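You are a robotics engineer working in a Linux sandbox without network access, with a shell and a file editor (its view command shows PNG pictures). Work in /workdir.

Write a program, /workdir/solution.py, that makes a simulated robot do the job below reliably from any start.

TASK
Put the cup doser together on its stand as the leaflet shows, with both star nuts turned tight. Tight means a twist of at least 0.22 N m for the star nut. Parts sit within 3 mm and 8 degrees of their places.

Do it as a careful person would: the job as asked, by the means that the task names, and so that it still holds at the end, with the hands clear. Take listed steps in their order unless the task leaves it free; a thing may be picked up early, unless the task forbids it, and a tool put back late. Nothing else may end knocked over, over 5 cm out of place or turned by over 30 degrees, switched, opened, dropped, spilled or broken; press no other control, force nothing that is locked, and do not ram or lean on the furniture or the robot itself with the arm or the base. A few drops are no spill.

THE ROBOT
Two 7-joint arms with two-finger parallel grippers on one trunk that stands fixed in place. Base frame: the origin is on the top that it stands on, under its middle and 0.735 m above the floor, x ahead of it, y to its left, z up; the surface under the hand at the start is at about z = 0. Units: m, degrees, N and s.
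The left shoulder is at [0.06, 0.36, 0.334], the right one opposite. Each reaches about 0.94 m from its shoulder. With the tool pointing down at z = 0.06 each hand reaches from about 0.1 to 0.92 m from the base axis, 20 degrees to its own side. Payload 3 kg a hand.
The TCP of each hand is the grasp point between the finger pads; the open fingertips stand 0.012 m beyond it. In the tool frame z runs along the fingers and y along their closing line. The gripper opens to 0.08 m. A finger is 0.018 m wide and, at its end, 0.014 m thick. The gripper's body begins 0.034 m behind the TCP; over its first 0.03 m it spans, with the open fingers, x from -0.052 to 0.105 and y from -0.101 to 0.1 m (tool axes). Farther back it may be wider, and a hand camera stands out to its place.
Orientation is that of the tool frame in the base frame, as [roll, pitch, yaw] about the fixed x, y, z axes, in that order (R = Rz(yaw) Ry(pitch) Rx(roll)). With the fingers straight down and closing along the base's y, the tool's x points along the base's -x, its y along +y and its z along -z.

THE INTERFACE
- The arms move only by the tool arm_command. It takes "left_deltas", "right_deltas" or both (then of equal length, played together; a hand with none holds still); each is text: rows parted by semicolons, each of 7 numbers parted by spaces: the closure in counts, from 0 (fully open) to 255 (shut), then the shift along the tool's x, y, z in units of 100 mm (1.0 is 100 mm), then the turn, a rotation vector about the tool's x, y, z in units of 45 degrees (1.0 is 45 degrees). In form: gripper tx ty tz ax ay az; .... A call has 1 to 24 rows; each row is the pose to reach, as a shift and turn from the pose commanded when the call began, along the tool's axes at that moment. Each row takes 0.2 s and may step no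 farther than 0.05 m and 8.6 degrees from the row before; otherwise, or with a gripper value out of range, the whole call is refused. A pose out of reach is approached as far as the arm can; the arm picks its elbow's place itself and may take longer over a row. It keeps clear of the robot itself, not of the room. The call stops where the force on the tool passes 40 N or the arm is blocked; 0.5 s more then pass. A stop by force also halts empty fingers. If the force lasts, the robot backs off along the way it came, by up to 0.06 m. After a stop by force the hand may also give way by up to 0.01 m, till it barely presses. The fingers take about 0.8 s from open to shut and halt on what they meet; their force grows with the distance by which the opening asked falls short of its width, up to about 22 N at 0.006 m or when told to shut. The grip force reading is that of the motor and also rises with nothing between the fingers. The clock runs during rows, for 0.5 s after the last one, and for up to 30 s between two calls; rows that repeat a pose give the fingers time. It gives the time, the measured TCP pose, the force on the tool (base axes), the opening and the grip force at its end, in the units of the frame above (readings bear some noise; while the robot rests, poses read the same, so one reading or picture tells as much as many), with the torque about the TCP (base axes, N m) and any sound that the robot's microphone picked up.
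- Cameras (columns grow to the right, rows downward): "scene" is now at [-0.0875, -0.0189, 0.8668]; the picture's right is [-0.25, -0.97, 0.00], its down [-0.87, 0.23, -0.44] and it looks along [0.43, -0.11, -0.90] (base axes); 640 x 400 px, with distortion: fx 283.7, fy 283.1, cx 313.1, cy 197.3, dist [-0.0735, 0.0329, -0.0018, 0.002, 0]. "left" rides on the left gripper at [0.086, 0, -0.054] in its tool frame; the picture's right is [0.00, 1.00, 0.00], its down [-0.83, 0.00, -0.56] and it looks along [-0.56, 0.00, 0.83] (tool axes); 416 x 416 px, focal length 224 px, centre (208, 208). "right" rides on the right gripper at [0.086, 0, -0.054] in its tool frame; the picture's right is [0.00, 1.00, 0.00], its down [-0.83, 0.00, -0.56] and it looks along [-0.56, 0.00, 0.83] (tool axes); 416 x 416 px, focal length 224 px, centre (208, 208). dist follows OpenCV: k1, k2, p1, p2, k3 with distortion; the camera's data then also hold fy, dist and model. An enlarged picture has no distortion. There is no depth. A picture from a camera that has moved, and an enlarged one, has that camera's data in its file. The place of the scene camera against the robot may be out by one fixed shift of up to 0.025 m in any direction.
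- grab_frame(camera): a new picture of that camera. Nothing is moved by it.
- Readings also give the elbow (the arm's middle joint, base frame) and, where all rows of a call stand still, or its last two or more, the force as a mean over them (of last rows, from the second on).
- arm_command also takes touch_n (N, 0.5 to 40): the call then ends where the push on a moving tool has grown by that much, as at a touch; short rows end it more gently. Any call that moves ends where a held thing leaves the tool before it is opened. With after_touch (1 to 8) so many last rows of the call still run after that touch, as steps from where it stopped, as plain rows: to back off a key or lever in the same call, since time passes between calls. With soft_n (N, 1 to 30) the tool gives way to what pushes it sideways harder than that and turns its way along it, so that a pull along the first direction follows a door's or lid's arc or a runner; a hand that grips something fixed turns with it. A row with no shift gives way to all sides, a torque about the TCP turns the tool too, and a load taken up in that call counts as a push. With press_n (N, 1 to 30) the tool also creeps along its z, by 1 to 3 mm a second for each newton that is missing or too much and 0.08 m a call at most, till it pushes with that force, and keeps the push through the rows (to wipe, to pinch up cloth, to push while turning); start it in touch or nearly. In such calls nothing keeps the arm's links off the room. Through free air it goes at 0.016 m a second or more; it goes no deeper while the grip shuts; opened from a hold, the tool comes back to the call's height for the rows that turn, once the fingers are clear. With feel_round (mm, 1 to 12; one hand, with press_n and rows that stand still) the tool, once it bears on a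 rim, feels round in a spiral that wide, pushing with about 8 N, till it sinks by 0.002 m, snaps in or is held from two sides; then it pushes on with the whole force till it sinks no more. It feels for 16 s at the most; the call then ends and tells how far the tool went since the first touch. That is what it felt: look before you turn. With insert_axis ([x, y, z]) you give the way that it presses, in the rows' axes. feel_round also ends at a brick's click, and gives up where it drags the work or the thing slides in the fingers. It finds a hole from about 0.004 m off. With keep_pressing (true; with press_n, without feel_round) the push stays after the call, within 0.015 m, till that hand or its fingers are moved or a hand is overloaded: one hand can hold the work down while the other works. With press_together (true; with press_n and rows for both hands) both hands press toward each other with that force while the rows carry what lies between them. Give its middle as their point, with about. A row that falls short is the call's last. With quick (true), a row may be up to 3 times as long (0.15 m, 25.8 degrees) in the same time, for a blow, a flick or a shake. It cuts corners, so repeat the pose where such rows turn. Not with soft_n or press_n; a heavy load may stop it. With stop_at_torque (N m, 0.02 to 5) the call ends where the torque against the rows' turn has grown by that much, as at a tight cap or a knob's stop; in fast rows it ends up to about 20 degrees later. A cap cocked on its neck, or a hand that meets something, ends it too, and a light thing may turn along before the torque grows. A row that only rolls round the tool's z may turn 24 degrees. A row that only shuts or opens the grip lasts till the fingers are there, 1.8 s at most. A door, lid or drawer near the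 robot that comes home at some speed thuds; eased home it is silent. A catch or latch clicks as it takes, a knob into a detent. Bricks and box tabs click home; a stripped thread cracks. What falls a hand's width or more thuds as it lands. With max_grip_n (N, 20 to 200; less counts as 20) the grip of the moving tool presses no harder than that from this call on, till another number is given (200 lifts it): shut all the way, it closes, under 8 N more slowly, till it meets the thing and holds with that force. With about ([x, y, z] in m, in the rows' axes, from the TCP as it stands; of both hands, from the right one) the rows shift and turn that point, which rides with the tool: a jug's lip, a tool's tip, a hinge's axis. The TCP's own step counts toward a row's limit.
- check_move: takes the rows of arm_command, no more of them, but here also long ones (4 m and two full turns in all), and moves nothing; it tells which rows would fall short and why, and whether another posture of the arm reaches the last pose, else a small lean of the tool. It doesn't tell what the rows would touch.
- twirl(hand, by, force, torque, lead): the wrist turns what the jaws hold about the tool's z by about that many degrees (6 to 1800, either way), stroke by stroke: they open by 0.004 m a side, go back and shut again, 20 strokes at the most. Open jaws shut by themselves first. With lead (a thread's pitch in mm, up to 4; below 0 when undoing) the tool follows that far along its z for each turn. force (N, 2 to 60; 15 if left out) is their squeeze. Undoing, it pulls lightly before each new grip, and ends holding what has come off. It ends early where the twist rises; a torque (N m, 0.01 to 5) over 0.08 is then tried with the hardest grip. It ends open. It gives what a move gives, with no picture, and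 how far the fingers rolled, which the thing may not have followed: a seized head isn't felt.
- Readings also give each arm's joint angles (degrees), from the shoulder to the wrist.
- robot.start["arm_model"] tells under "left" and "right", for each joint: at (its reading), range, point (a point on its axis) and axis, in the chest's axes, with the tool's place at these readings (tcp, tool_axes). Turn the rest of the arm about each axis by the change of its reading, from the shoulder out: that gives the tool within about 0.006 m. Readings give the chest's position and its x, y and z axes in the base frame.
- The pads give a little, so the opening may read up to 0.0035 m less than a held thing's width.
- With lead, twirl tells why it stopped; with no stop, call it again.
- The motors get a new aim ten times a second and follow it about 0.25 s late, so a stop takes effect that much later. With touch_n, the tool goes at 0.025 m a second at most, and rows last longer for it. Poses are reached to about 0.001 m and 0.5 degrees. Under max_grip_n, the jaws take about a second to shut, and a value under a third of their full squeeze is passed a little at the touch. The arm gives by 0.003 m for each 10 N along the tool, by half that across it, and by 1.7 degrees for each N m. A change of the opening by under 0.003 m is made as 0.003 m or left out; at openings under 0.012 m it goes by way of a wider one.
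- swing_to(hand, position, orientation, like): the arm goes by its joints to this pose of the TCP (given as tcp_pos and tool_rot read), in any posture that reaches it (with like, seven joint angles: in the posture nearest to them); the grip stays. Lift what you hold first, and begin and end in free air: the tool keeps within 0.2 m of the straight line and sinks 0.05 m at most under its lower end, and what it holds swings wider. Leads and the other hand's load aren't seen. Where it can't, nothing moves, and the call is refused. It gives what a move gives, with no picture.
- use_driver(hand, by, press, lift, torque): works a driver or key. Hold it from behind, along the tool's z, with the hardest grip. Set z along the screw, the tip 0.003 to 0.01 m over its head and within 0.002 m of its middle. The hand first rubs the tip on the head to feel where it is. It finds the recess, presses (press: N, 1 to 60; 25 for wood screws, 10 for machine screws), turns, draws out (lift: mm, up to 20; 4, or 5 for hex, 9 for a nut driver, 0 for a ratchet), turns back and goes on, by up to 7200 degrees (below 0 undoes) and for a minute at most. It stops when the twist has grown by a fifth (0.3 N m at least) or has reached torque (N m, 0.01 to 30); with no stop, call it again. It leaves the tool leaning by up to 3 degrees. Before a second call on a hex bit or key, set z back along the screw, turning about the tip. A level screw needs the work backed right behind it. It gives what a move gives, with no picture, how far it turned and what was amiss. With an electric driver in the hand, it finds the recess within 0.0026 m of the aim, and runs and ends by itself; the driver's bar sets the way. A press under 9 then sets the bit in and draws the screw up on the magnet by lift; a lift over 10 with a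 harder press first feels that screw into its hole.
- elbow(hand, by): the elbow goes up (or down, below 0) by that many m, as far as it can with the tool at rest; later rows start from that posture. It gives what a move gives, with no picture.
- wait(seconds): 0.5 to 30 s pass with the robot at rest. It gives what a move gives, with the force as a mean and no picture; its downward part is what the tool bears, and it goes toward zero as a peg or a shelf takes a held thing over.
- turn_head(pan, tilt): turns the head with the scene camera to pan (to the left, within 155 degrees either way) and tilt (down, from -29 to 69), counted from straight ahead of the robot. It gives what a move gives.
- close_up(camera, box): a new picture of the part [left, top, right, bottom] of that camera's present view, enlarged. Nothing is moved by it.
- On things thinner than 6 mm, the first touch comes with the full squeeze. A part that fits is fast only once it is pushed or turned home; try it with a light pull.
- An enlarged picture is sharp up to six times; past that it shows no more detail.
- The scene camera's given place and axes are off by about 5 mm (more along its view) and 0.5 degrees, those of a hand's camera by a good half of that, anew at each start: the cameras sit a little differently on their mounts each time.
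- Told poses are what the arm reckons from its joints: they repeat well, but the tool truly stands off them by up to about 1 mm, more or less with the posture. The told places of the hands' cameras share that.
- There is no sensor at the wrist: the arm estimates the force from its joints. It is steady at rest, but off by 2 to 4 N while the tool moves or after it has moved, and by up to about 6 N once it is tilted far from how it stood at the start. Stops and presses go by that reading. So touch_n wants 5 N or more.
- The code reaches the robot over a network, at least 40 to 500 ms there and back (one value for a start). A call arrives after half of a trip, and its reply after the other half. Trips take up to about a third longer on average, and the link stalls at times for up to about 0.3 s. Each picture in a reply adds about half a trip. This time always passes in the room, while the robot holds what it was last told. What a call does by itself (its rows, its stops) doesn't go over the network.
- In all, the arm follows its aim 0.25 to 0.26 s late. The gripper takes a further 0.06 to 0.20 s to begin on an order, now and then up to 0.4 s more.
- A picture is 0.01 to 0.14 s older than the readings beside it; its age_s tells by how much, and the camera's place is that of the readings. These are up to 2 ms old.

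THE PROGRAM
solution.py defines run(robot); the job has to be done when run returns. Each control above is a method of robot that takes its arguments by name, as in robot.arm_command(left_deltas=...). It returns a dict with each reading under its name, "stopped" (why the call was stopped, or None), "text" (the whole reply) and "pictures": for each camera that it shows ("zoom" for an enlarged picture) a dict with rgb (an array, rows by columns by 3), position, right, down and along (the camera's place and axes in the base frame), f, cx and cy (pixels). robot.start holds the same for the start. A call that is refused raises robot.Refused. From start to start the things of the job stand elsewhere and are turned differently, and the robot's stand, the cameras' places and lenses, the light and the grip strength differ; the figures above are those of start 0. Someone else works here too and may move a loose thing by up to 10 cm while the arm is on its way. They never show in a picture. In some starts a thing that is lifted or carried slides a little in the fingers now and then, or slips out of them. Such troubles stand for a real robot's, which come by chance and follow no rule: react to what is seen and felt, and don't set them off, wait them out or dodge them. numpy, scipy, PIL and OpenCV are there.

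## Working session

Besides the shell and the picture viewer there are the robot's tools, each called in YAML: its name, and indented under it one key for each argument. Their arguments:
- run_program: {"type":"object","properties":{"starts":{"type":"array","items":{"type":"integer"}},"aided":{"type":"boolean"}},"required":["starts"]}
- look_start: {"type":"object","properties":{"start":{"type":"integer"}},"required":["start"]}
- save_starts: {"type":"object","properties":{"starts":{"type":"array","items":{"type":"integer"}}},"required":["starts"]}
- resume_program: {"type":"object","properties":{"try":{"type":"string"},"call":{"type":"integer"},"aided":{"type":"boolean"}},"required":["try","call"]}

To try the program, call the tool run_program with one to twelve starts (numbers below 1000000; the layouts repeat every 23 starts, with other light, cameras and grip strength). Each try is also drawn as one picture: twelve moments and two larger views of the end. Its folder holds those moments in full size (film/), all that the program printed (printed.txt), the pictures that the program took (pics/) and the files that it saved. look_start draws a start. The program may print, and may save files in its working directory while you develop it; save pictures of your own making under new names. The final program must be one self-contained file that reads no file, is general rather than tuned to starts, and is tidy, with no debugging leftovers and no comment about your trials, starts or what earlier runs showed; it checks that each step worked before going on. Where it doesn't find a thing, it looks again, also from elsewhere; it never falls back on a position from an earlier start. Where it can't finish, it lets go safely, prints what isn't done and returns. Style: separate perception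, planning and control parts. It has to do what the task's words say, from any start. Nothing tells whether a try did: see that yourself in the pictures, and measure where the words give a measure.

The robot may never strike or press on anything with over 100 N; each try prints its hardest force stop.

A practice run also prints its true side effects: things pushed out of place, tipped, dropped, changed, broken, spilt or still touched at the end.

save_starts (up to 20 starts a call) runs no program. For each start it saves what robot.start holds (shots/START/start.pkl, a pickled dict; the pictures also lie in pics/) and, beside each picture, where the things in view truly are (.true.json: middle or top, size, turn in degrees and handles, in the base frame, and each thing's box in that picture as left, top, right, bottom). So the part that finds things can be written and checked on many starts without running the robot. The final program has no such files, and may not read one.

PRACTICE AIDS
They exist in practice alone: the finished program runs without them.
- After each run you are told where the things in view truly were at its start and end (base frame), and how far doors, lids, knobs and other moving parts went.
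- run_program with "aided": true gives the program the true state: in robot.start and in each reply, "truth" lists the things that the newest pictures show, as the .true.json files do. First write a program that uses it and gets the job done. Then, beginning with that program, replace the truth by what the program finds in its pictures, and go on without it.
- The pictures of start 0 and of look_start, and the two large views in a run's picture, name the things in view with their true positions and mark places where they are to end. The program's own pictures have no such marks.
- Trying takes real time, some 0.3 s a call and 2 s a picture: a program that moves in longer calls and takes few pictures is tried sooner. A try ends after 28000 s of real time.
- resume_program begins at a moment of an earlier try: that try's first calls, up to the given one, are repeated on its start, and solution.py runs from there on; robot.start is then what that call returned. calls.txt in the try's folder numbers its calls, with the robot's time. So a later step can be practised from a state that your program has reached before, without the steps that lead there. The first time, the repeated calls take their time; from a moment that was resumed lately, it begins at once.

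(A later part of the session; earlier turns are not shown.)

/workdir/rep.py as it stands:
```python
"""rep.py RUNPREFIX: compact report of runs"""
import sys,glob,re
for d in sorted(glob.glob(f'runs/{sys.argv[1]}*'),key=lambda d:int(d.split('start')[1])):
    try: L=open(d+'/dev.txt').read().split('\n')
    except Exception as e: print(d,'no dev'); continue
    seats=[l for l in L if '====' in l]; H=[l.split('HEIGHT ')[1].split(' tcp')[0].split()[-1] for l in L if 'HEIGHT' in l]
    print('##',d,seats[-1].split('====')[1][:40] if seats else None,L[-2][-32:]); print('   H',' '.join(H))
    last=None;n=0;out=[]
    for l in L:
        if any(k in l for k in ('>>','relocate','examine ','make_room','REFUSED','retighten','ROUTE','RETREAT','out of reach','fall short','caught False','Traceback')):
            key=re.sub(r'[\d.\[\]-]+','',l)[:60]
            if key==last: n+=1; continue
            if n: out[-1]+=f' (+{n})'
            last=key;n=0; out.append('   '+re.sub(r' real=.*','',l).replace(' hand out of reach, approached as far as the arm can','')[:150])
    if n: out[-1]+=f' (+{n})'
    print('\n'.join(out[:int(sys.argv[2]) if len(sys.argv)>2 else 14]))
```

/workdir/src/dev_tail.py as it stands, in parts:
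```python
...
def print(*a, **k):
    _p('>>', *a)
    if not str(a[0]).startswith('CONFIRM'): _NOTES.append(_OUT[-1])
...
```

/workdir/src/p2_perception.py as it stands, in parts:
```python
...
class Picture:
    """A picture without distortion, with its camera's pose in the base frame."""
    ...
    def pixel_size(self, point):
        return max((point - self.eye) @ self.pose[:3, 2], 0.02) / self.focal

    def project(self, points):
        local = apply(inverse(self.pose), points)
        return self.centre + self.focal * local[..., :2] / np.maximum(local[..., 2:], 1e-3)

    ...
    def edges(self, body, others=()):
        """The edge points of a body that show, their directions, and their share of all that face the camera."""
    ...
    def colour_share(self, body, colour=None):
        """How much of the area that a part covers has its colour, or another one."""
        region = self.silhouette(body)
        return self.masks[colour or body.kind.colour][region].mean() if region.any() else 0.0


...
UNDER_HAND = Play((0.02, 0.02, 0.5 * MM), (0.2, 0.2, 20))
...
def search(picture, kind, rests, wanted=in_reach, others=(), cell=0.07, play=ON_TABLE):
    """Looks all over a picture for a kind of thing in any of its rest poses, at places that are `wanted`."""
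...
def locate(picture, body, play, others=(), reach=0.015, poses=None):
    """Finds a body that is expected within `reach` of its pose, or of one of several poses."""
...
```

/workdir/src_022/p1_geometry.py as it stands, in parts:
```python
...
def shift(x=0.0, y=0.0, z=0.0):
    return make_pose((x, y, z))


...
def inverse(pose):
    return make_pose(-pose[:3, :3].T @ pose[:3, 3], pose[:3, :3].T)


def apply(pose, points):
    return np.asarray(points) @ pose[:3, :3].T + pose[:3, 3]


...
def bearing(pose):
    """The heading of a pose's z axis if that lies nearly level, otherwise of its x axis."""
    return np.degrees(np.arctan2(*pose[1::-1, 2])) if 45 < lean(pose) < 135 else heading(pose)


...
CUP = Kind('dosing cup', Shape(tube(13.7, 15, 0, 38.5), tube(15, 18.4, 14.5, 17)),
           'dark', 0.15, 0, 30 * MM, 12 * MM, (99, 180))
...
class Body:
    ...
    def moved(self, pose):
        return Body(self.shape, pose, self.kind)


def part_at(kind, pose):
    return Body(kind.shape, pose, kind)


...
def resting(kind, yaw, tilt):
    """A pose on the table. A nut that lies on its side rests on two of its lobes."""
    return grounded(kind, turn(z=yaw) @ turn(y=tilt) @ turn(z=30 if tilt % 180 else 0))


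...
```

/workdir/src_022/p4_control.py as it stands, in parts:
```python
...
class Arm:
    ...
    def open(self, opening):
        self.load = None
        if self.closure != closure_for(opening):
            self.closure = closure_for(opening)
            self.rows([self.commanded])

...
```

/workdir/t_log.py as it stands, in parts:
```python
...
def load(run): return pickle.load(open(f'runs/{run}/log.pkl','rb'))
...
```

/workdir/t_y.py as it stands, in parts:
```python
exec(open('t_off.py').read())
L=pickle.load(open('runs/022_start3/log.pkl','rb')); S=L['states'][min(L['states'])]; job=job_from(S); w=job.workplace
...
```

run_program:
  starts: [3,1,2,4]

```text
start 3: the program ran to its end; ended at 1721 s after 897 calls; force stops 0; side effects: none; picture: runs/023_start3/film.png
truly, at the start (base frame, m): thrust ring middle [0.022, 0.219, 0.005], turned 47.0 degrees; cup disc middle [0.351, 0.269, 0.013], turned -76.0 degrees; dose spacer middle [0.003, -0.121, 0.007], turned 58.0 degrees; liner disc middle [0.295, -0.254, 0.013], turned -83.0 degrees; dosing cup middle [0.175, 0.144, 0.019], turned -59.0 degrees; cup liner middle [0.2, -0.091, 0.02], turned 156.0 degrees; dosing cup middle [0.605, 0.446, 0.019], turned 7.0 degrees; cup liner middle [0.375, -0.379, 0.02], turned 167.0 degrees; dosing cup middle [0.292, 0.565, 0.019], turned -37.0 degrees; cup liner middle [0.33, -0.463, 0.02], turned 175.0 degrees; dosing cup middle [0.434, 0.436, 0.019], turned -38.0 degrees; cup liner middle [0.433, -0.371, 0.02], turned -105.0 degrees; dosing cup middle [0.237, 0.5, 0.019], turned 102.0 degrees; cup liner middle [0.505, -0.344, 0.02], turned -78.0 degrees; dosing cup middle [0.332, 0.409, 0.019], turned -171.0 degrees; cup liner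 middle [0.471, -0.482, 0.02], turned 100.0 degrees
truly, at the end (base frame, m): cup disc middle [0.34, 0.06, 0.039], turned -91.0 degrees; dose spacer middle [0.003, -0.121, 0.007], turned 58.0 degrees; liner disc middle [0.295, -0.254, 0.013], turned -83.0 degrees; dosing cup middle [0.34, 0.005, 0.037], turned -61.0 degrees; cup liner middle [0.2, -0.091, 0.02], turned 156.0 degrees; dosing cup middle [0.387, 0.032, 0.037], turned 37.0 degrees; cup liner middle [0.375, -0.379, 0.02], turned 167.0 degrees; dosing cup middle [0.35, 0.509, 0.017], turned 179.0 degrees; cup liner middle [0.33, -0.463, 0.02], turned 175.0 degrees; dosing cup middle [0.388, 0.086, 0.037], turned 48.0 degrees; cup liner middle [0.433, -0.371, 0.02], turned -105.0 degrees; dosing cup middle [0.293, 0.088, 0.037], turned 136.0 degrees; cup liner middle [0.505, -0.344, 0.02], turned -78.0 degrees; dosing cup middle [0.34, 0.115, 0.037], turned 40.0 degrees; cup liner middle [0.471, -0.482, 0.02], turned 100.0 degrees; post sleeve middle [0.34, -0.052, 0.048], turned 27.0 degrees
[349] >> Trying again: the dosing cup slipped out of the fingers.
[756] >> Trying again: no dosing cup was found.
[890] >> Not finished: no dosing cup was found. Still to be fitted: dosing cup, dose spacer, liner disc, cup liner, cup liner, cup liner, cup liner, cup liner, cup liner, scraper, star nut, star nut. 3 [897] END real 2551 cpu 616

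start 1: the program ran to its end; ended at 1639 s after 776 calls; force stops 0; side effects: none; picture: runs/023_start1/film.png
truly, at the start (base frame, m): thrust ring middle [0.247, -0.254, 0.005], turned -90.0 degrees; cup disc middle [0.304, 0.161, 0.013], turned -179.0 degrees; dose spacer middle [0.195, -0.167, 0.007], turned -100.0 degrees; liner disc middle [0.389, -0.325, 0.013], turned 76.0 degrees; dosing cup middle [0.236, -0.053, 0.019], turned 85.0 degrees; cup liner middle [0.494, -0.122, 0.02], turned -167.0 degrees; dosing cup middle [0.502, 0.226, 0.019], turned -83.0 degrees; cup liner middle [0.614, -0.584, 0.02], turned -126.0 degrees; dosing cup middle [0.197, 0.003, 0.019], turned -172.0 degrees; cup liner middle [0.624, -0.408, 0.02], turned -41.0 degrees; dosing cup middle [0.335, 0.043, 0.019], turned 10.0 degrees; cup liner middle [0.447, -0.568, 0.02], turned 107.0 degrees; dosing cup middle [0.156, 0.182, 0.019], turned -22.0 degrees; cup liner middle [0.418, -0.47, 0.02], turned -64.0 degrees; dosing cup middle [0.5, 0.135, 0.019], turned -121.0 degrees; cup liner middle [0.528, -0.294, 0.02], turned -50.0 degrees
truly, at the end (base frame, m): cup disc middle [0.39, -0.09, 0.039], turned 150.0 degrees; liner disc middle [0.39, -0.09, 0.079], turned 90.0 degrees; dosing cup middle [0.437, -0.118, 0.037], turned -167.0 degrees; cup liner middle [0.343, -0.117, 0.062], turned 103.0 degrees; dosing cup middle [0.391, -0.035, 0.037], turned 96.0 degrees; cup liner middle [0.391, -0.035, 0.062], turned -51.0 degrees; dosing cup middle [0.342, -0.062, 0.037], turned 128.0 degrees; cup liner middle [0.391, -0.145, 0.062], turned -11.0 degrees; cup liner middle [0.438, -0.062, 0.062], turned 168.0 degrees; dosing cup middle [0.343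, -0.117, 0.037], turned -81.0 degrees; cup liner middle [0.343, -0.062, 0.063], turned 70.0 degrees; dosing cup middle [0.438, -0.062, 0.037], turned 15.0 degrees; cup liner middle [0.437, -0.117, 0.062], turned 55.0 degrees; post sleeve middle [0.39, -0.202, 0.048], turned -94.0 degrees; leaf scraper middle [0.39, -0.17, 0.093], turned -91.0 degrees; star nut middle [0.39, -0.09, 0.103], turned -9.0 degrees
[159] >> Trying again: the cup disc is no longer where it was.
[768] >> The cup doser is assembled. 2 [776] END real 2680 cpu 128

start 2: the program ran to its end; ended at 1828 s after 950 calls; force stops 0; side effects: none; picture: runs/023_start2/film.png
truly, at the start (base frame, m): thrust ring middle [0.299, 0.388, 0.005], turned 120.0 degrees; cup disc middle [0.425, 0.155, 0.013], turned -90.0 degrees; dose spacer middle [0.535, -0.195, 0.007], turned -125.0 degrees; liner disc middle [0.391, -0.316, 0.013], turned -104.0 degrees; dosing cup middle [0.386, 0.329, 0.019], turned -37.0 degrees; cup liner middle [0.451, -0.564, 0.02], turned -121.0 degrees; dosing cup middle [0.216, 0.223, 0.019], turned 153.0 degrees; cup liner middle [0.243, -0.551, 0.02], turned -168.0 degrees; dosing cup middle [0.179, 0.122, 0.019], turned -27.0 degrees; cup liner middle [0.445, -0.47, 0.02], turned 40.0 degrees; dosing cup middle [0.569, 0.207, 0.019], turned -59.0 degrees; cup liner middle [0.233, -0.217, 0.02], turned 103.0 degrees; dosing cup middle [0.275, 0.31, 0.019], turned -85.0 degrees; cup liner middle [0.219, -0.389, 0.02], turned 124.0 degrees; dosing cup middle [0.263, 0.129, 0.019], turned 97.0 degrees; cup liner middle [0.62, -0.521, 0.02], turned -78.0 degrees
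truly, at the end (base frame, m): cup disc middle [0.39, -0.09, 0.039], turned -89.0 degrees; liner disc middle [0.39, -0.09, 0.079], turned -89.0 degrees; cup liner middle [0.438, -0.062, 0.062], turned -62.0 degrees; dosing cup middle [0.342, -0.063, 0.037], turned -144.0 degrees; cup liner middle [0.343, -0.118, 0.062], turned -74.0 degrees; cup liner middle [0.39, -0.144, 0.062], turned -53.0 degrees; dosing cup middle [0.439, -0.116, 0.037], turned 4.0 degrees; cup liner middle [0.39, -0.035, 0.062], turned 129.0 degrees; cup liner middle [0.343, -0.063, 0.062], turned -53.0 degrees; cup liner middle [0.438, -0.116, 0.062], turned -138.0 degrees; post sleeve middle [0.389, -0.202, 0.048], turned -70.0 degrees; leaf scraper middle [0.39, -0.171, 0.093], turned -90.0 degrees; star nut middle [0.39, -0.202, 0.114], turned -163.0 degrees; star nut middle [0.39, -0.09, 0.103], turned 33.0 degrees; tasting cup middle [0.128, 0.9, 0.017], turned -90.0 degrees
[230] >> Trying again: the dosing cup slipped out of the fingers.
[390] >> Trying again: the dosing cup is no longer where it was.
[504] >> Trying again: the liner disc slipped out of the fingers.
[942] >> The cup doser is assembled. 6 [949] END real 2997 cpu 185

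start 4: the program ran to its end; ended at 804 s after 512 calls; force stops 0; side effects: none; picture: runs/023_start4/film.png
truly, at the start (base frame, m): thrust ring middle [0.219, 0.104, 0.005], turned -69.0 degrees; cup disc middle [0.375, 0.253, 0.013], turned 88.0 degrees; dose spacer middle [0.671, -0.251, 0.007], turned -15.0 degrees; liner disc middle [0.445, -0.286, 0.013], turned -86.0 degrees; dosing cup middle [0.536, 0.391, 0.019], turned -65.0 degrees; cup liner middle [0.218, -0.282, 0.02], turned 117.0 degrees; dosing cup middle [0.243, 0.259, 0.019], turned 107.0 degrees; cup liner middle [0.382, -0.486, 0.02], turned -27.0 degrees; dosing cup middle [0.091, 0.2, 0.019], turned 24.0 degrees; cup liner middle [0.301, -0.179, 0.02], turned 130.0 degrees; dosing cup middle [0.11, 0.029, 0.019], turned 16.0 degrees; cup liner middle [0.174, -0.108, 0.02], turned 80.0 degrees; dosing cup middle [0.42, 0.4, 0.019], turned -135.0 degrees; cup liner middle [0.279, -0.326, 0.02], turned 17.0 degrees; dosing cup middle [0.299, 0.43, 0.019], turned 157.0 degrees; post sleeve middle [0.506, -0.133, 0.036], turned -32.0 degrees
truly, at the end (base frame, m): cup disc middle [0.39, 0.01, 0.039], turned 89.0 degrees; dose spacer middle [0.671, -0.251, 0.007], turned -15.0 degrees; liner disc middle [0.445, -0.286, 0.013], turned -86.0 degrees; dosing cup middle [0.437, -0.018, 0.037], turned -21.0 degrees; cup liner middle [0.218, -0.282, 0.02], turned 117.0 degrees; dosing cup middle [0.391, 0.064, 0.037], turned 117.0 degrees; cup liner middle [0.382, -0.486, 0.02], turned -27.0 degrees; dosing cup middle [0.091, 0.2, 0.019], turned 24.0 degrees; cup liner middle [0.301, -0.179, 0.02], turned 130.0 degrees; dosing cup middle [0.389, -0.046, 0.037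], turned -11.0 degrees; cup liner middle [0.174, -0.108, 0.02], turned 80.0 degrees; dosing cup middle [0.438, 0.036, 0.037], turned -31.0 degrees; cup liner middle [0.279, -0.326, 0.02], turned 17.0 degrees; dosing cup middle [0.299, 0.43, 0.019], turned 157.0 degrees; post sleeve middle [0.39, -0.102, 0.048], turned 12.0 degrees; leaf scraper middle [0.48, 0.191, 0.01], turned -90.0 degrees
[435] >> Trying again: the dosing cup could not be taken.
[457] >> Trying again: the dosing cup could not be taken.
[479] >> Trying again: the dosing cup could not be taken.
[501] >> Not finished: the dosing cup could not be taken. Still to be fitted: dosing cup, dosing cup, dose spacer, liner disc, cup liner, cup liner, cup liner, cup liner, cup liner, cup liner, scraper, star nut, star nut. 8 [512] END real 1160 cpu 143
```

```bash
cd /workdir; python3 rep.py 023 16
```

```text
## runs/023_start1  19 star nut t=1358.3 real=2311 cpu=122 [776] END real 2680 cpu 128
   H -0.6 -0.4 0.3 -1.7 -1.0 -2.1 -0.7 -1.6 -0.2 -1.2 0.6 -0.7 -0.1 0.1 -0.6 -0.4 0.1 1.2 0.6 1.3
   [34] relocate scraper [0.525, -0.023] t=60.9
   [57] relocate star nut [0.526, -0.186] t=135.1
   [159] >> Trying again: the cup disc is no longer where it was.
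   [702] relocate star nut [0.23, -0.409] t=1358.3
   [768] >> The cup doser is assembled.
## runs/023_start2  19 star nut t=1608.3 real=2694 cpu=179 [949] END real 2997 cpu 185
   H 0.9 -0.9 -0.4 -2.8 -1.1 -1.1 -2.2 -1.3 -2.4 -0.6 0.7 -2.2 -1.2 -0.2 0.7 -1.2 1.1 1.6 -0.2 1.5
   [40] relocate scraper [0.546, -0.065] t=97.4
   [87] relocate thrust ring [0.3, 0.389] t=173.4
   [103] >> Trying again: the thrust ring slipped out of the fingers.
   [122] examine thrust ring [0.319, 0.365] t=222.0
   [196] >> Trying again: the dosing cup is no longer where it was.
   [230] >> Trying again: the dosing cup slipped out of the fingers.
   [250] examine dosing cup [0.387, 0.329] t=422.4 (+1)
   [384] relocate dosing cup [0.275, 0.311] t=651.0
   [390] >> Trying again: the dosing cup is no longer where it was.
   [408] examine dosing cup [0.276, 0.311] t=684.0
   [416] relocate dosing cup [0.275, 0.309] t=709.3
   [504] >> Trying again: the liner disc slipped out of the fingers.
   [519] examine liner disc [0.39, -0.317] t=853.8
   [712] relocate cup liner [0.218, -0.39] t=1154.1
   [743] REFUSED swing_to was refused: it found no way there; nothing moved {'hand': 'left', 'position': array([ 0.3  , -0.331,  0.115]), 'like': array([
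   [780] relocate cup liner [0.241, -0.556] t=1252.7
## runs/023_start3  8 dosing cup t=1401.5 real=2081 cpu=444 [897] END real 2551 cpu 616
   H 1.4 -0.3 -0.2 -2.2 -1.5 -2.8 -1.4 -2.0
   [76] relocate star nut [0.178, 0.263] t=150.7
   [139] relocate thrust ring [0.021, 0.219] t=252.6
   [349] >> Trying again: the dosing cup slipped out of the fingers.
   [383] examine dosing cup [0.366, -0.063] lean 99 t=617.8
   [499] relocate dosing cup [0.333, 0.408] t=894.9 (+1)
   [638] examine dosing cup [0.352, 0.511] lean 99 t=1127.5
   [756] >> Trying again: no dosing cup was found.
   [772] examine dosing cup [0.352, 0.511] lean 99 t=1423.7
   [890] >> Not finished: no dosing cup was found. Still to be fitted: dosing cup, dose spacer, liner disc, cup liner, cup liner, cup liner, cup liner, c
## runs/023_start4  7 dosing cup t=754.3 real=1101 cpu=135 [512] END real 1160 cpu 143
   H 1.1 -1.1 -0.0 -1.9 -0.4 -0.9 -2.8
   [52] relocate scraper [0.508, 0.085] t=117.4
   [74] relocate dosing cup [0.111, 0.031] t=149.6 (+2)
   [347] >> Trying again: the dosing cup could not be taken.
   [347] relocate dosing cup [0.299, 0.431] t=571.4
   [369] >> Trying again: the dosing cup could not be taken.
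   [369] relocate dosing cup [0.299, 0.431] t=601.6
   [391] >> Trying again: the dosing cup could not be taken.
   [391] relocate dosing cup [0.299, 0.431] t=631.8
   [413] >> Trying again: the dosing cup could not be taken.
   [413] relocate dosing cup [0.299, 0.431] t=663.6
   [435] >> Trying again: the dosing cup could not be taken.
   [435] relocate dosing cup [0.299, 0.43] t=693.8
   [457] >> Trying again: the dosing cup could not be taken.
   [457] relocate dosing cup [0.299, 0.43] t=724.1
   [479] >> Trying again: the dosing cup could not be taken.
   [479] relocate dosing cup [0.299, 0.43] t=754.3
```

```bash
cd /workdir && awk '/slipped/{f=1} f' runs/023_start3/dev.txt | grep -v "swung\|still_there" | cut -c1-210 | head -40; grep -B12 "slipped" runs/023_start3/dev.txt | cut -c1-220 | head -14
```

```text
[349] >> Trying again: the dosing cup slipped out of the fingers.
[349] fit_part ==== 6 dosing cup t=588.2 real=885 cpu=90
[349] take_stock  t=588.2 real=885 cpu=90
[383]   discover [56, 57, 58, 59, 60, 61, 62, 63] 1 [] missing ['dosing cup'] cpu 10
[383] examine dosing cup [0.366, -0.063] lean 99 t=617.8 real=986 cpu=153
[390]   locate p64 sight dosing cup sup 0.18 shown 0.86 col 0.00 d [ 5.16  5.8  -0.03] r [-0.02  0.   -0.08]
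[390]   locate p64 sight dosing cup sup 0.11 shown 0.87 col 0.00 d [ 1.65 17.76  0.04] r [ 0.01  0.   -0.84]
[390]   discover [56, 57, 58, 59, 60, 61, 62, 63] 3 ['dosing cup [0.366, -0.063] lean 99'] missing ['dosing cup'] cpu 53
[394]   discover [65] 1 [] missing ['dosing cup'] cpu 1
[394]   discover [65] 3 [] missing ['dosing cup'] cpu 5
[400]   discover [66] 1 [] missing ['dosing cup'] cpu 1
[400]   discover [66] 3 [] missing ['dosing cup'] cpu 4
[410]   discover [67] 1 [] missing ['dosing cup'] cpu 1
[410]   discover [67] 3 [] missing ['dosing cup'] cpu 5
[415]   discover [68] 1 [] missing ['dosing cup'] cpu 1
[415]   discover [68] 3 [] missing ['dosing cup'] cpu 3
[419]   discover [69] 1 [] missing ['dosing cup'] cpu 1
[419]   discover [69] 3 [] missing ['dosing cup'] cpu 4
[436]   discover [70] 1 [] missing ['dosing cup'] cpu 1
[436]   discover [70] 3 [] missing ['dosing cup'] cpu 4
[442]   discover [71] 1 [] missing ['dosing cup'] cpu 1
[442]   discover [71] 3 [] missing ['dosing cup'] cpu 3
[461]   discover [72] 1 [] missing ['dosing cup'] cpu 1
[461]   discover [72] 3 [] missing ['dosing cup'] cpu 4
[466]   discover [73] 1 [] missing ['dosing cup'] cpu 2
[466]   discover [73] 3 [] missing ['dosing cup'] cpu 10
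[474]   discover [74] 1 [] missing ['dosing cup'] cpu 3
[474]   discover [74] 3 [] missing ['dosing cup'] cpu 12
[478]   discover [75] 1 [] missing ['dosing cup'] cpu 1
[478]   discover [75] 3 [] missing ['dosing cup'] cpu 6
[486]   discover [76] 1 [] missing ['dosing cup'] cpu 1
[486]   discover [76] 3 [] missing ['dosing cup'] cpu 3
[495]   discover [77] 1 [] missing ['dosing cup'] cpu 1
[495]   discover [77] 3 [] missing ['dosing cup'] cpu 6
[499]   discover [78] 1 [] missing ['dosing cup'] cpu 1
[499]   discover [78] 3 [] missing ['dosing cup'] cpu 4
[499] relocate dosing cup [0.333, 0.408] t=894.9 real=1344 cpu=254
[517]   locate p79 sight dosing cup sup 0.58 shown 1.00 col 0.62 d [-1.55  0.07  0.  ] r [-0.03  0.02  1.69]
[517]   locate p79 sight dosing cup sup 0.56 shown 1.00 col 0.62 d [-1.41  2.66 -0.04] r [-0.01  0.02 17.01]
[517]   locate p79 sight dosing cup sup 0.52 shown 0.88 col 0.62 d [-1.16  2.23 -0.06] r [-0.1   0.11  3.06]
[337]   fit p53 sight_seat cup disc sup 0.72 shown 0.61 col 0.95 d [-0.57 -0.3  -0.08] r [-0.01  0.   -0.2 ]
[337] HEIGHT dosing cup -2.8 tcp 0.1834
[337] fit_part ==== 6 dosing cup t=569.2 real=859 cpu=88
[340]   swung True left 1 [-10.9 -13.1 -37.7 171.8 -23.5  20.  -40.5] dq [ 3. -1. -4. -0. -3.  0.  2.] elbow off 0.006 err 0.0011 0.28
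[342]   locate p54 sight dosing cup sup 0.49 shown 1.00 col 0.70 d [0.38 0.38 0.04] r [-0.02  0.08 14.67]
[342]   locate p54 sight dosing cup sup 0.58 shown 1.00 col 0.40 d [ 1.94 -0.75  0.03] r [  0.05   0.04 -14.39]
[342]   locate p54 sight dosing cup sup 0.52 shown 1.00 col 0.45 d [ 0.42 -1.05 -0.04] r [-0.02  0.07  0.41]
[342] grip left dosing cup [0.291, 0.564] cost 11.3 tilt 0 q [-10.9 -13.1 -37.7 171.8 -23.5  20.  -40.5] t=575.6 real=868 cpu=89
[344]   locate p55 sight dosing cup sup 0.63 shown 1.00 col 0.35 d [ 2.33 -0.41 -0.32] r [ 0.06 -0.3   2.93]
[347] line_up left nudge -0.3 w 0.0293 held [ 0.0071  0.0336 38.2005] t=585.5 real=881 cpu=90
[349]   call arm_command left {} stopped: stopped in row 10 (left hand): the held thing left the tool [0.3714, 0.469, 0.1341] F [-0.9, 1.4, -1.0] T [-0.15, -0.14, -0.11] w 0.0 {'t': 588.2}
[349]   swung None left 1 [ 20.7 -16.5 -47.4 167.7 -30.6  26.2 -75.7] dq [-32.  -1. -35.   7. -25.  -8. 120.] elbow off 0.059 err 0.3583 163.08
[349] >> Trying again: the dosing cup slipped out of the fingers.
```

```bash
cd /workdir && grep -A5 "examine dosing cup \[0.352" runs/023_start3/dev.txt | grep -v swung | cut -c1-200; echo; awk '/^\[347\] relocate/{f=1} f' runs/023_start4/dev.txt | cut -c1-200 | head -24
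```

```text
[638] examine dosing cup [0.352, 0.511] lean 99 t=1127.5 real=1730 cpu=345
[646]   locate p104 sight dosing cup sup 0.27 shown 1.00 col 0.01 d [-2.61 -2.89  0.24] r [-0.02 -0.   -3.96]
[646]   locate p104 sight dosing cup sup 0.23 shown 1.00 col 0.03 d [-1.49 -2.    0.08] r [0.03 0.01 0.29]
[646]   discover [96, 97, 98, 99, 100, 101, 102, 103] 3 ['dosing cup [0.352, 0.511] lean 99'] missing ['dosing cup'] cpu 63
--
[772] examine dosing cup [0.352, 0.511] lean 99 t=1423.7 real=2180 cpu=515
[780]   locate p126 sight dosing cup sup 0.31 shown 1.00 col 0.01 d [-2.14 -2.75  0.21] r [-0.05 -0.01 -2.74]
[780]   locate p126 sight dosing cup sup 0.23 shown 1.00 col 0.02 d [-0.7  -1.59  0.02] r [-0.   -0.   -1.47]
[780]   discover [118, 119, 120, 121, 122, 123, 124, 125] 3 ['dosing cup [0.352, 0.511] lean 99'] missing ['dosing cup'] cpu 62

[347] relocate dosing cup [0.299, 0.431] t=571.4 real=858 cpu=93
[351]   swung True right 1 [ 47.8  63.3  36.   66.2 -27.   46.4 -30.3] dq [-14.   6.  23.  -1. -27.   3.  12.] elbow off 0.052 err 0.0004 0.22
[353]   locate p70 sight dosing cup sup 0.65 shown 1.00 col 0.49 d [ 0.03  0.1  -0.18] r [ 0.01  0.   -0.14]
[353] grip right dosing cup [0.299, 0.431] cost 2.6 tilt 17 q [ 47.8  63.3  36.   66.2 -27.   46.4 -30.3] t=577.4 real=867 cpu=95
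[355]   locate p71 sight dosing cup sup 0.62 shown 1.00 col 0.05 d [-0.45  0.54 -0.63] r [0.17 0.16 2.19]
[357]   locate p72 sight dosing cup sup 0.66 shown 1.00 col 0.50 d [ 0.14 -0.09 -0.14] r [-0.    0.01  0.89]
[357] grip right dosing cup [0.299, 0.431] cost 2.6 tilt 17 q [ 47.9  63.   35.5  66.7 -26.6  45.8 -30.3] t=583.6 real=876 cpu=96
[359]   locate p73 sight dosing cup sup 0.63 shown 1.00 col 0.05 d [-0.57  0.21 -0.56] r [  0.05   0.16 -12.88]
[361]   locate p74 sight dosing cup sup 0.63 shown 1.00 col 0.48 d [-0.11  0.05 -0.14] r [-0.01  0.01 -0.35]
[361] grip right dosing cup [0.299, 0.431] cost 2.6 tilt 17 q [ 48.1  62.8  35.1  66.6 -26.1  45.8 -30.6] t=589.6 real=883 cpu=98
[363]   locate p75 sight dosing cup sup 0.55 shown 1.00 col 0.04 d [-0.52 -0.06 -0.5 ] r [ 0.16  0.11 -3.52]
[365]   locate p76 sight dosing cup sup 0.64 shown 1.00 col 0.52 d [-0.14 -0.32 -0.2 ] r [ 0.03  0.   -0.67]
[365] grip right dosing cup [0.299, 0.43] cost 2.6 tilt 17 q [ 47.3  63.3  36.6  66.8 -28.   46.  -29.7] t=595.6 real=891 cpu=99
[367]   locate p77 sight dosing cup sup 0.64 shown 1.00 col 0.04 d [ 0.09  0.47 -0.69] r [  0.1    0.16 -13.73]
[369]   locate p78 sight dosing cup sup 0.65 shown 1.00 col 0.50 d [ 0.27  0.67 -0.2 ] r [0.02 0.01 0.21]
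[369] >> Trying again: the dosing cup could not be taken.
[369] fit_part ==== 7 dosing cup t=601.6 real=898 cpu=99
[369] relocate dosing cup [0.299, 0.431] t=601.6 real=899 cpu=100
[373]   swung True right 1 [ 47.7  63.5  36.2  65.9 -27.2  46.4 -30.4] dq [-14.   6.  23.  -1. -28.   3.  12.] elbow off 0.053 err 0.0006 0.16
[375]   locate p79 sight dosing cup sup 0.66 shown 1.00 col 0.52 d [-0.23 -0.37 -0.13] r [0.   0.03 5.36]
[375] grip right dosing cup [0.299, 0.431] cost 2.6 tilt 17 q [ 47.7  63.5  36.2  65.9 -27.2  46.4 -30.4] t=607.6 real=908 cpu=102
[377]   locate p80 sight dosing cup sup 0.62 shown 1.00 col 0.04 d [-0.22  0.22 -0.47] r [0.05 0.19 9.55]
[379]   locate p81 sight dosing cup sup 0.65 shown 1.00 col 0.51 d [ 0.36 -0.01 -0.14] r [ 0.01 -0.    0.01]
[379] grip right dosing cup [0.299, 0.431] cost 2.6 tilt 17 q [ 47.9  63.1  35.6  66.4 -26.6  46.  -29.9] t=613.8 real=915 cpu=104
```

```bash
cd /workdir && python3 t_log.py 023_start3 v/a.png 104r 104 65r 97r && python3 t_log.py 023_start4 v/b.png 71r 71 && python3 - <<'E'
import cv2,numpy as np
a=cv2.imread('v/a.png'); b=cv2.imread('v/b.png'); print(a.shape,b.shape)
E
```

```text
(832, 1280, 3) (416, 832, 3)
```

View /workdir/v/a.png

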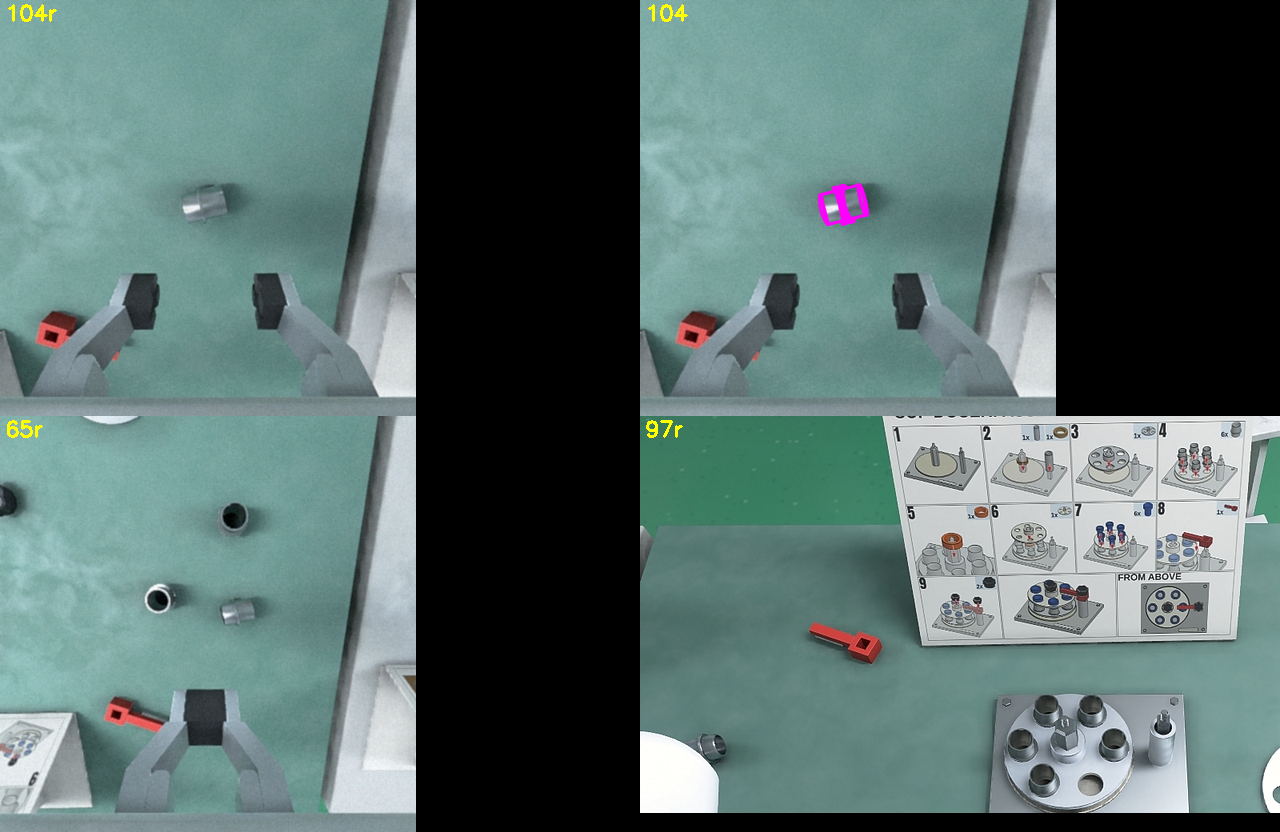

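View /workdir/v/b.png

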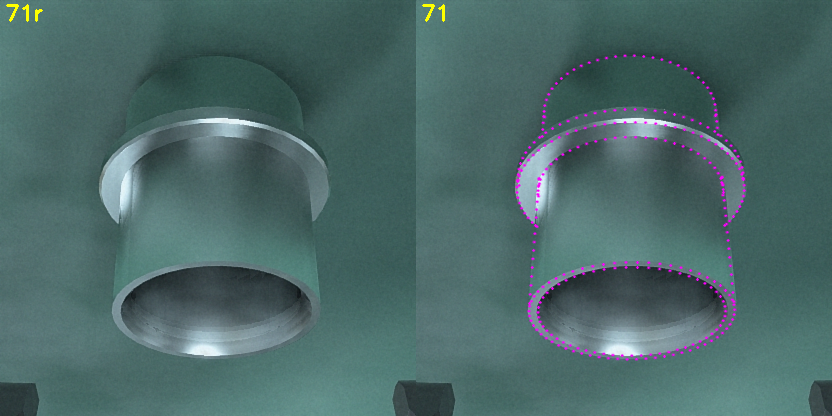

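```bash
cd /workdir && grep -l "lean 99\|lean 80\|lean 180\|lean 90" runs/*/dev.txt; cat > t_ly.py <<'E'
exec(open('t_off.py').read())
def pic_of(L,i):
    p=L['pics'][i]; return Picture(cv2.imdecode(p['jpg'],1),p['pose'],p['focal'],p['centre'])
L=pickle.load(open('runs/023_start3/log.pkl','rb'))
ims=[]; c0=np.array([0.350,0.509,0.017])
for i in range(56,len(L['pics'])):
    p=L['pics'][i]; loc=apply(inverse(p['pose']),c0); uv=p['centre']+p['focal']*loc[:2]/max(loc[2],1e-3)
    if loc[2]<0 or uv.min()<15 or uv[1]>385 or uv[0]>(625 if p['cam']=='scene' else 400): continue
    pic=pic_of(L,i); ms=[]
    for yaw in range(0,360,10):
        b=part_at(CUP,resting(CUP,yaw,99)); b=b.moved(shift(*(c0-b.middle)[:2])@b.pose); ms.append(locate(pic,b,UNDER_HAND,(),0.005))
    m=max(ms,key=lambda m:m.support)
    print(i,p['cam'],f'px {pic.pixel_size(c0)*1000:.2f} sup {m.support:.2f} dark {m.colour:.2f} grey {pic.colour_share(m.body,"grey"):.2f} green {pic.colour_share(m.body,"green"):.2f} noise {pic.noise:.1f}',round(bearing(m.body.pose)),m.body.middle)
    r=int(0.035/pic.pixel_size(c0)); x,y=(uv-r).astype(int); s=200/(2*r)
    M=np.float32([[s,0,-(x-0.5)*s-0.5],[0,s,-(y-0.5)*s-0.5]]); im=cv2.warpAffine(pic.rgb,M,(200,200),flags=cv2.INTER_CUBIC); im2=im.copy()
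    for u in pic.project(pic.edges(m.body)[0]): cv2.circle(im2,tuple(((M[:,:2]@u+M[:,2])*8).astype(int)),5,(255,0,255),-1,cv2.LINE_AA,3)
    cv2.putText(im,str(i),(3,15),0,0.5,(255,255,0)); ims.append(np.vstack([im,im2]))
ims=ims[:16]; ims+= [ims[0]*0]*(-len(ims)%8)
cv2.imwrite('v/a.png',np.vstack([np.hstack(ims[k:k+8]) for k in range(0,len(ims),8)])[...,::-1])
E
python3 t_ly.py
```

```text
runs/015_start3/dev.txt
runs/021_start3/dev.txt
runs/022_start3/dev.txt
runs/022_start7/dev.txt
runs/023_start3/dev.txt
56 scene px 1.26 sup 0.39 dark 0.11 grey 0.88 green 0.12 noise 1.2 107 [0.351 0.511 0.018]
57 scene px 1.23 sup 0.34 dark 0.13 grey 0.86 green 0.13 noise 1.8 99 [0.351 0.51  0.018]
60 scene px 1.26 sup 0.32 dark 0.13 grey 0.85 green 0.12 noise 1.9 107 [0.352 0.511 0.018]
61 scene px 1.24 sup 0.35 dark 0.15 grey 0.82 green 0.12 noise 1.7 105 [0.351 0.51  0.018]
65 left px 1.33 sup 0.39 dark 0.02 grey 0.50 green 0.34 noise 3.5 103 [0.35  0.508 0.018]
67 left px 1.43 sup 0.38 dark 0.03 grey 0.63 green 0.29 noise 3.6 98 [0.35  0.507 0.018]
72 left px 1.14 sup 0.40 dark 0.04 grey 0.61 green 0.30 noise 3.6 103 [0.35  0.508 0.018]
76 left px 2.22 sup 0.41 dark 0.00 grey 0.44 green 0.54 noise 3.8 97 [0.357 0.504 0.018]
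79 right px 0.60 sup 0.30 dark 0.16 grey 0.70 green 0.31 noise 2.1 102 [0.351 0.507 0.018]
82 right px 1.32 sup 0.22 dark 0.00 grey 0.98 green 0.00 noise 2.1 85 [0.357 0.501 0.018]
86 right px 1.85 sup 0.28 dark 0.00 grey 0.99 green 0.00 noise 2.6 -105 [0.351 0.526 0.018]
87 left px 0.41 sup 0.46 dark 0.21 grey 0.79 green 0.16 noise 3.9 104 [0.35  0.509 0.018]
88 left px 0.89 sup 0.37 dark 0.15 grey 0.69 green 0.28 noise 3.2 100 [0.35  0.508 0.018]
90 left px 0.27 sup 0.21 dark 0.59 grey 0.88 green 0.45 noise 3.1 101 [0.348 0.508 0.018]
91 right px 1.39 sup 0.56 dark 0.13 grey 0.63 green 0.34 noise 2.1 105 [0.351 0.509 0.017]
96 scene px 1.26 sup 0.51 dark 0.16 grey 0.86 green 0.19 noise 1.2 106 [0.351 0.511 0.018]
97 scene px 1.23 sup 0.48 dark 0.17 grey 0.83 green 0.20 noise 1.7 105 [0.351 0.51  0.018]
100 scene px 1.26 sup 0.46 dark 0.19 grey 0.80 green 0.20 noise 1.8 106 [0.352 0.51  0.018]
101 scene px 1.24 sup 0.49 dark 0.20 grey 0.78 green 0.21 noise 1.7 106 [0.352 0.509 0.018]
104 left px 0.98 sup 0.28 dark 0.01 grey 0.60 green 0.30 noise 3.1 102 [0.35  0.508 0.018]
106 left px 1.43 sup 0.28 dark 0.09 grey 0.54 green 0.45 noise 3.5 -172 [0.35  0.506 0.018]
111 left px 1.14 sup 0.39 dark 0.04 grey 0.67 green 0.29 noise 3.7 104 [0.35  0.508 0.018]
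115 left px 2.22 sup 0.39 dark 0.01 grey 0.47 green 0.44 noise 3.6 98 [0.356 0.505 0.018]
118 scene px 1.26 sup 0.51 dark 0.16 grey 0.85 green 0.20 noise 1.2 105 [0.352 0.511 0.018]
119 scene px 1.23 sup 0.48 dark 0.17 grey 0.82 green 0.21 noise 1.7 104 [0.351 0.511 0.018]
122 scene px 1.26 sup 0.46 dark 0.20 grey 0.79 green 0.21 noise 1.7 102 [0.352 0.51  0.018]
123 scene px 1.24 sup 0.50 dark 0.20 grey 0.78 green 0.21 noise 1.7 104 [0.352 0.51  0.018]
126 left px 0.99 sup 0.31 dark 0.01 grey 0.60 green 0.29 noise 3.2 104 [0.35  0.508 0.018]
128 left px 1.43 sup 0.31 dark 0.04 grey 0.59 green 0.31 noise 3.6 97 [0.35  0.507 0.018]
133 left px 1.14 sup 0.39 dark 0.04 grey 0.65 green 0.30 noise 3.6 103 [0.35  0.508 0.018]
137 left px 2.22 sup 0.45 dark 0.00 grey 0.48 green 0.51 noise 3.7 100 [0.356 0.504 0.018]
```

View /workdir/v/a.png

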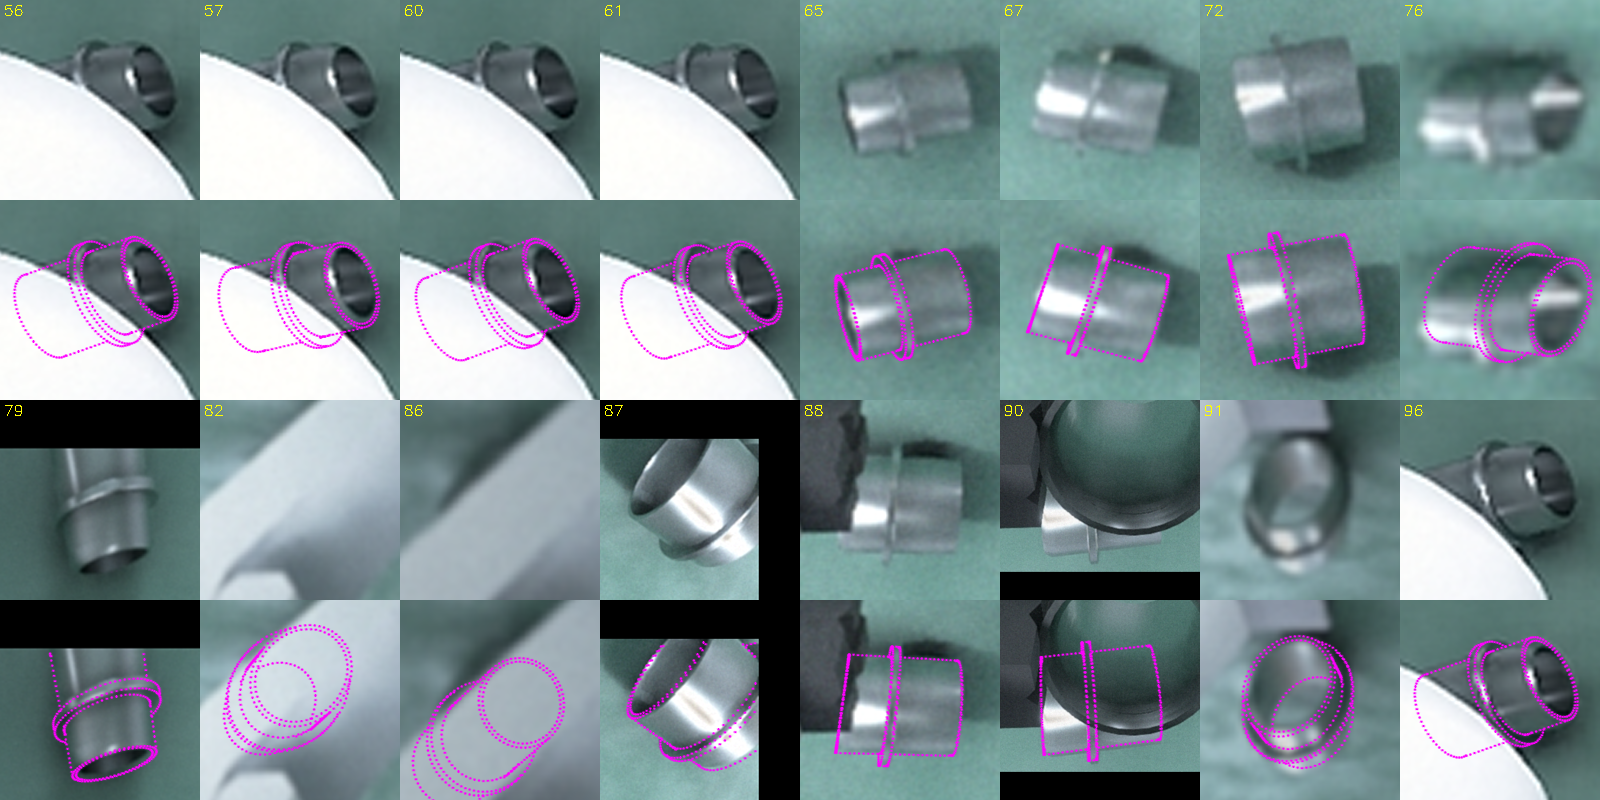

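```bash
cd /workdir && for r in 023_start2 023_start1; do grep -B7 "no longer where" runs/$r/dev.txt | grep "sight\|discover\|>>" | cut -c1-170; done; echo; python3 - <<'E'
import re,glob,collections,numpy as np
D=collections.defaultdict(list)
for f in glob.glob('runs/02[0-3]_*/dev.txt'):
    L=open(f).read().split('\n')
    for i,l in enumerate(L):
        m=re.search(r'locate p\d+ (?:sight|review|grip) (.*?) sup (\S+) shown (\S+) col (\S+)',l)
        if m: D[m[1],'near' if ' grip ' in L[i-1][:14] else 'above'].append([float(x) for x in m.groups()[1:]])
for k,v in sorted(D.items()):
    v=np.array(v); v=v[v[:,0]>0.25]; print(k,len(v),'sup',np.quantile(v[:,0],[0,.05,.5]).round(2),'col',np.quantile(v[:,2],[0,.05,.5]).round(2))
E
```

```text
[196]   locate p45 sight dosing cup sup 0.00 shown 1.00 col 0.00 d [0.46 2.56 0.  ] r [ 0.   -0.    0.01]
[196]   locate p45 sight dosing cup sup 0.00 shown 1.00 col 0.00 d [ 2.66 -5.13 -0.  ] r [0.   0.   0.02]
[196]   locate p45 sight dosing cup sup 0.52 shown 1.00 col 0.45 d [-0.46  0.    0.03] r [-0.02 -0.01 -1.3 ]
[196]   locate p45 sight dosing cup sup 0.44 shown 1.00 col 0.46 d [ 2.29 -1.97  0.  ] r [ -0.02  -0.   -11.29]
[196]   locate p45 sight dosing cup sup 0.57 shown 1.00 col 0.64 d [-0.3   0.19 -0.24] r [ 0.09 -0.01 18.63]
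[196]   locate p45 sight dosing cup sup 0.49 shown 1.00 col 0.64 d [ 0.3  -0.55 -0.14] r [  0.07   0.01 -20.11]
[196]   discover [45] 1 ['dosing cup [0.36, 0.147]'] missing [] cpu 3
[196] >> Trying again: the dosing cup is no longer where it was.
[390]   locate p86 sight dosing cup sup 0.41 shown 1.00 col 0.61 d [-1.3  -0.9   0.08] r [ -0.04   0.11 -12.02]
[390]   locate p86 sight dosing cup sup 0.38 shown 1.00 col 0.61 d [-1.74 -1.82  0.04] r [-0.01  0.04 -7.04]
[390]   discover [86] 1 [] missing ['dosing cup'] cpu 1
[390]   discover [86] 3 [] missing ['dosing cup'] cpu 3
[390] >> Trying again: the dosing cup is no longer where it was.
[155]   locate p31 sight cup disc sup 0.87 shown 1.00 col 0.82 d [ 0.1  -0.57  0.47] r [-0.12 -0.01  0.1 ]
[155]   locate p31 sight dosing cup sup 0.71 shown 1.00 col 0.37 d [ 0.09 -2.08 -0.23] r [-0.01  0.   -7.81]
[157]   locate p32 sight cup disc sup 0.03 shown 0.92 col 0.59 d [-0.71  0.28  0.17] r [-0.02 -0.04 -0.2 ]
[159]   locate p33 sight cup disc sup 0.04 shown 1.00 col 0.36 d [ 2.28 -0.91 -0.02] r [ 0.    0.01 -0.2 ]
[159]   locate p33 sight dosing cup sup 0.70 shown 1.00 col 0.35 d [ 0.16 -0.17 -0.24] r [-0.01  0.01 11.65]
[159]   discover [33] 1 ['cup disc [0.398, 0.168]'] missing [] cpu 5
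[159] >> Trying again: the cup disc is no longer where it was.

('cup disc', 'above') 11 sup [0.81 0.82 0.85] col [0.74 0.74 0.78]
('cup disc', 'near') 10 sup [0.77 0.78 0.82] col [0.73 0.73 0.75]
('cup liner', 'above') 114 sup [0.26 0.27 0.69] col [0.65 0.75 0.96]
('cup liner', 'near') 44 sup [0.59 0.61 0.68] col [0.87 0.88 0.99]
('dose spacer', 'above') 20 sup [0.78 0.78 0.82] col [0.62 0.63 0.75]
('dose spacer', 'near') 9 sup [0.74 0.76 0.79] col [0.49 0.63 0.85]
('dosing cup', 'above') 239 sup [0.27 0.41 0.56] col [0.01 0.32 0.52]
('dosing cup', 'near') 102 sup [0.27 0.46 0.64] col [0.02 0.04 0.32]
('liner disc', 'above') 12 sup [0.73 0.78 0.87] col [0.84 0.85 0.87]
('liner disc', 'near') 8 sup [0.78 0.78 0.81] col [0.83 0.83 0.84]
('post sleeve', 'above') 13 sup [0.48 0.5  0.62] col [0.2  0.2  0.24]
('post sleeve', 'near') 12 sup [0.44 0.5  0.58] col [0.18 0.18 0.18]
('scraper', 'above') 23 sup [0.65 0.67 0.8 ] col [0.37 0.53 0.86]
('scraper', 'near') 14 sup [0.72 0.74 0.84] col [0.77 0.78 0.94]
('star nut', 'above') 71 sup [0.26 0.3  0.62] col [0.71 0.96 0.99]
('star nut', 'near') 27 sup [0.6  0.68 0.81] col [0.96 0.97 1.  ]
('thrust ring', 'above') 21 sup [0.59 0.61 0.8 ] col [0.23 0.28 0.54]
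('thrust ring', 'near') 14 sup [0.66 0.67 0.81] col [0.51 0.52 0.69]
```

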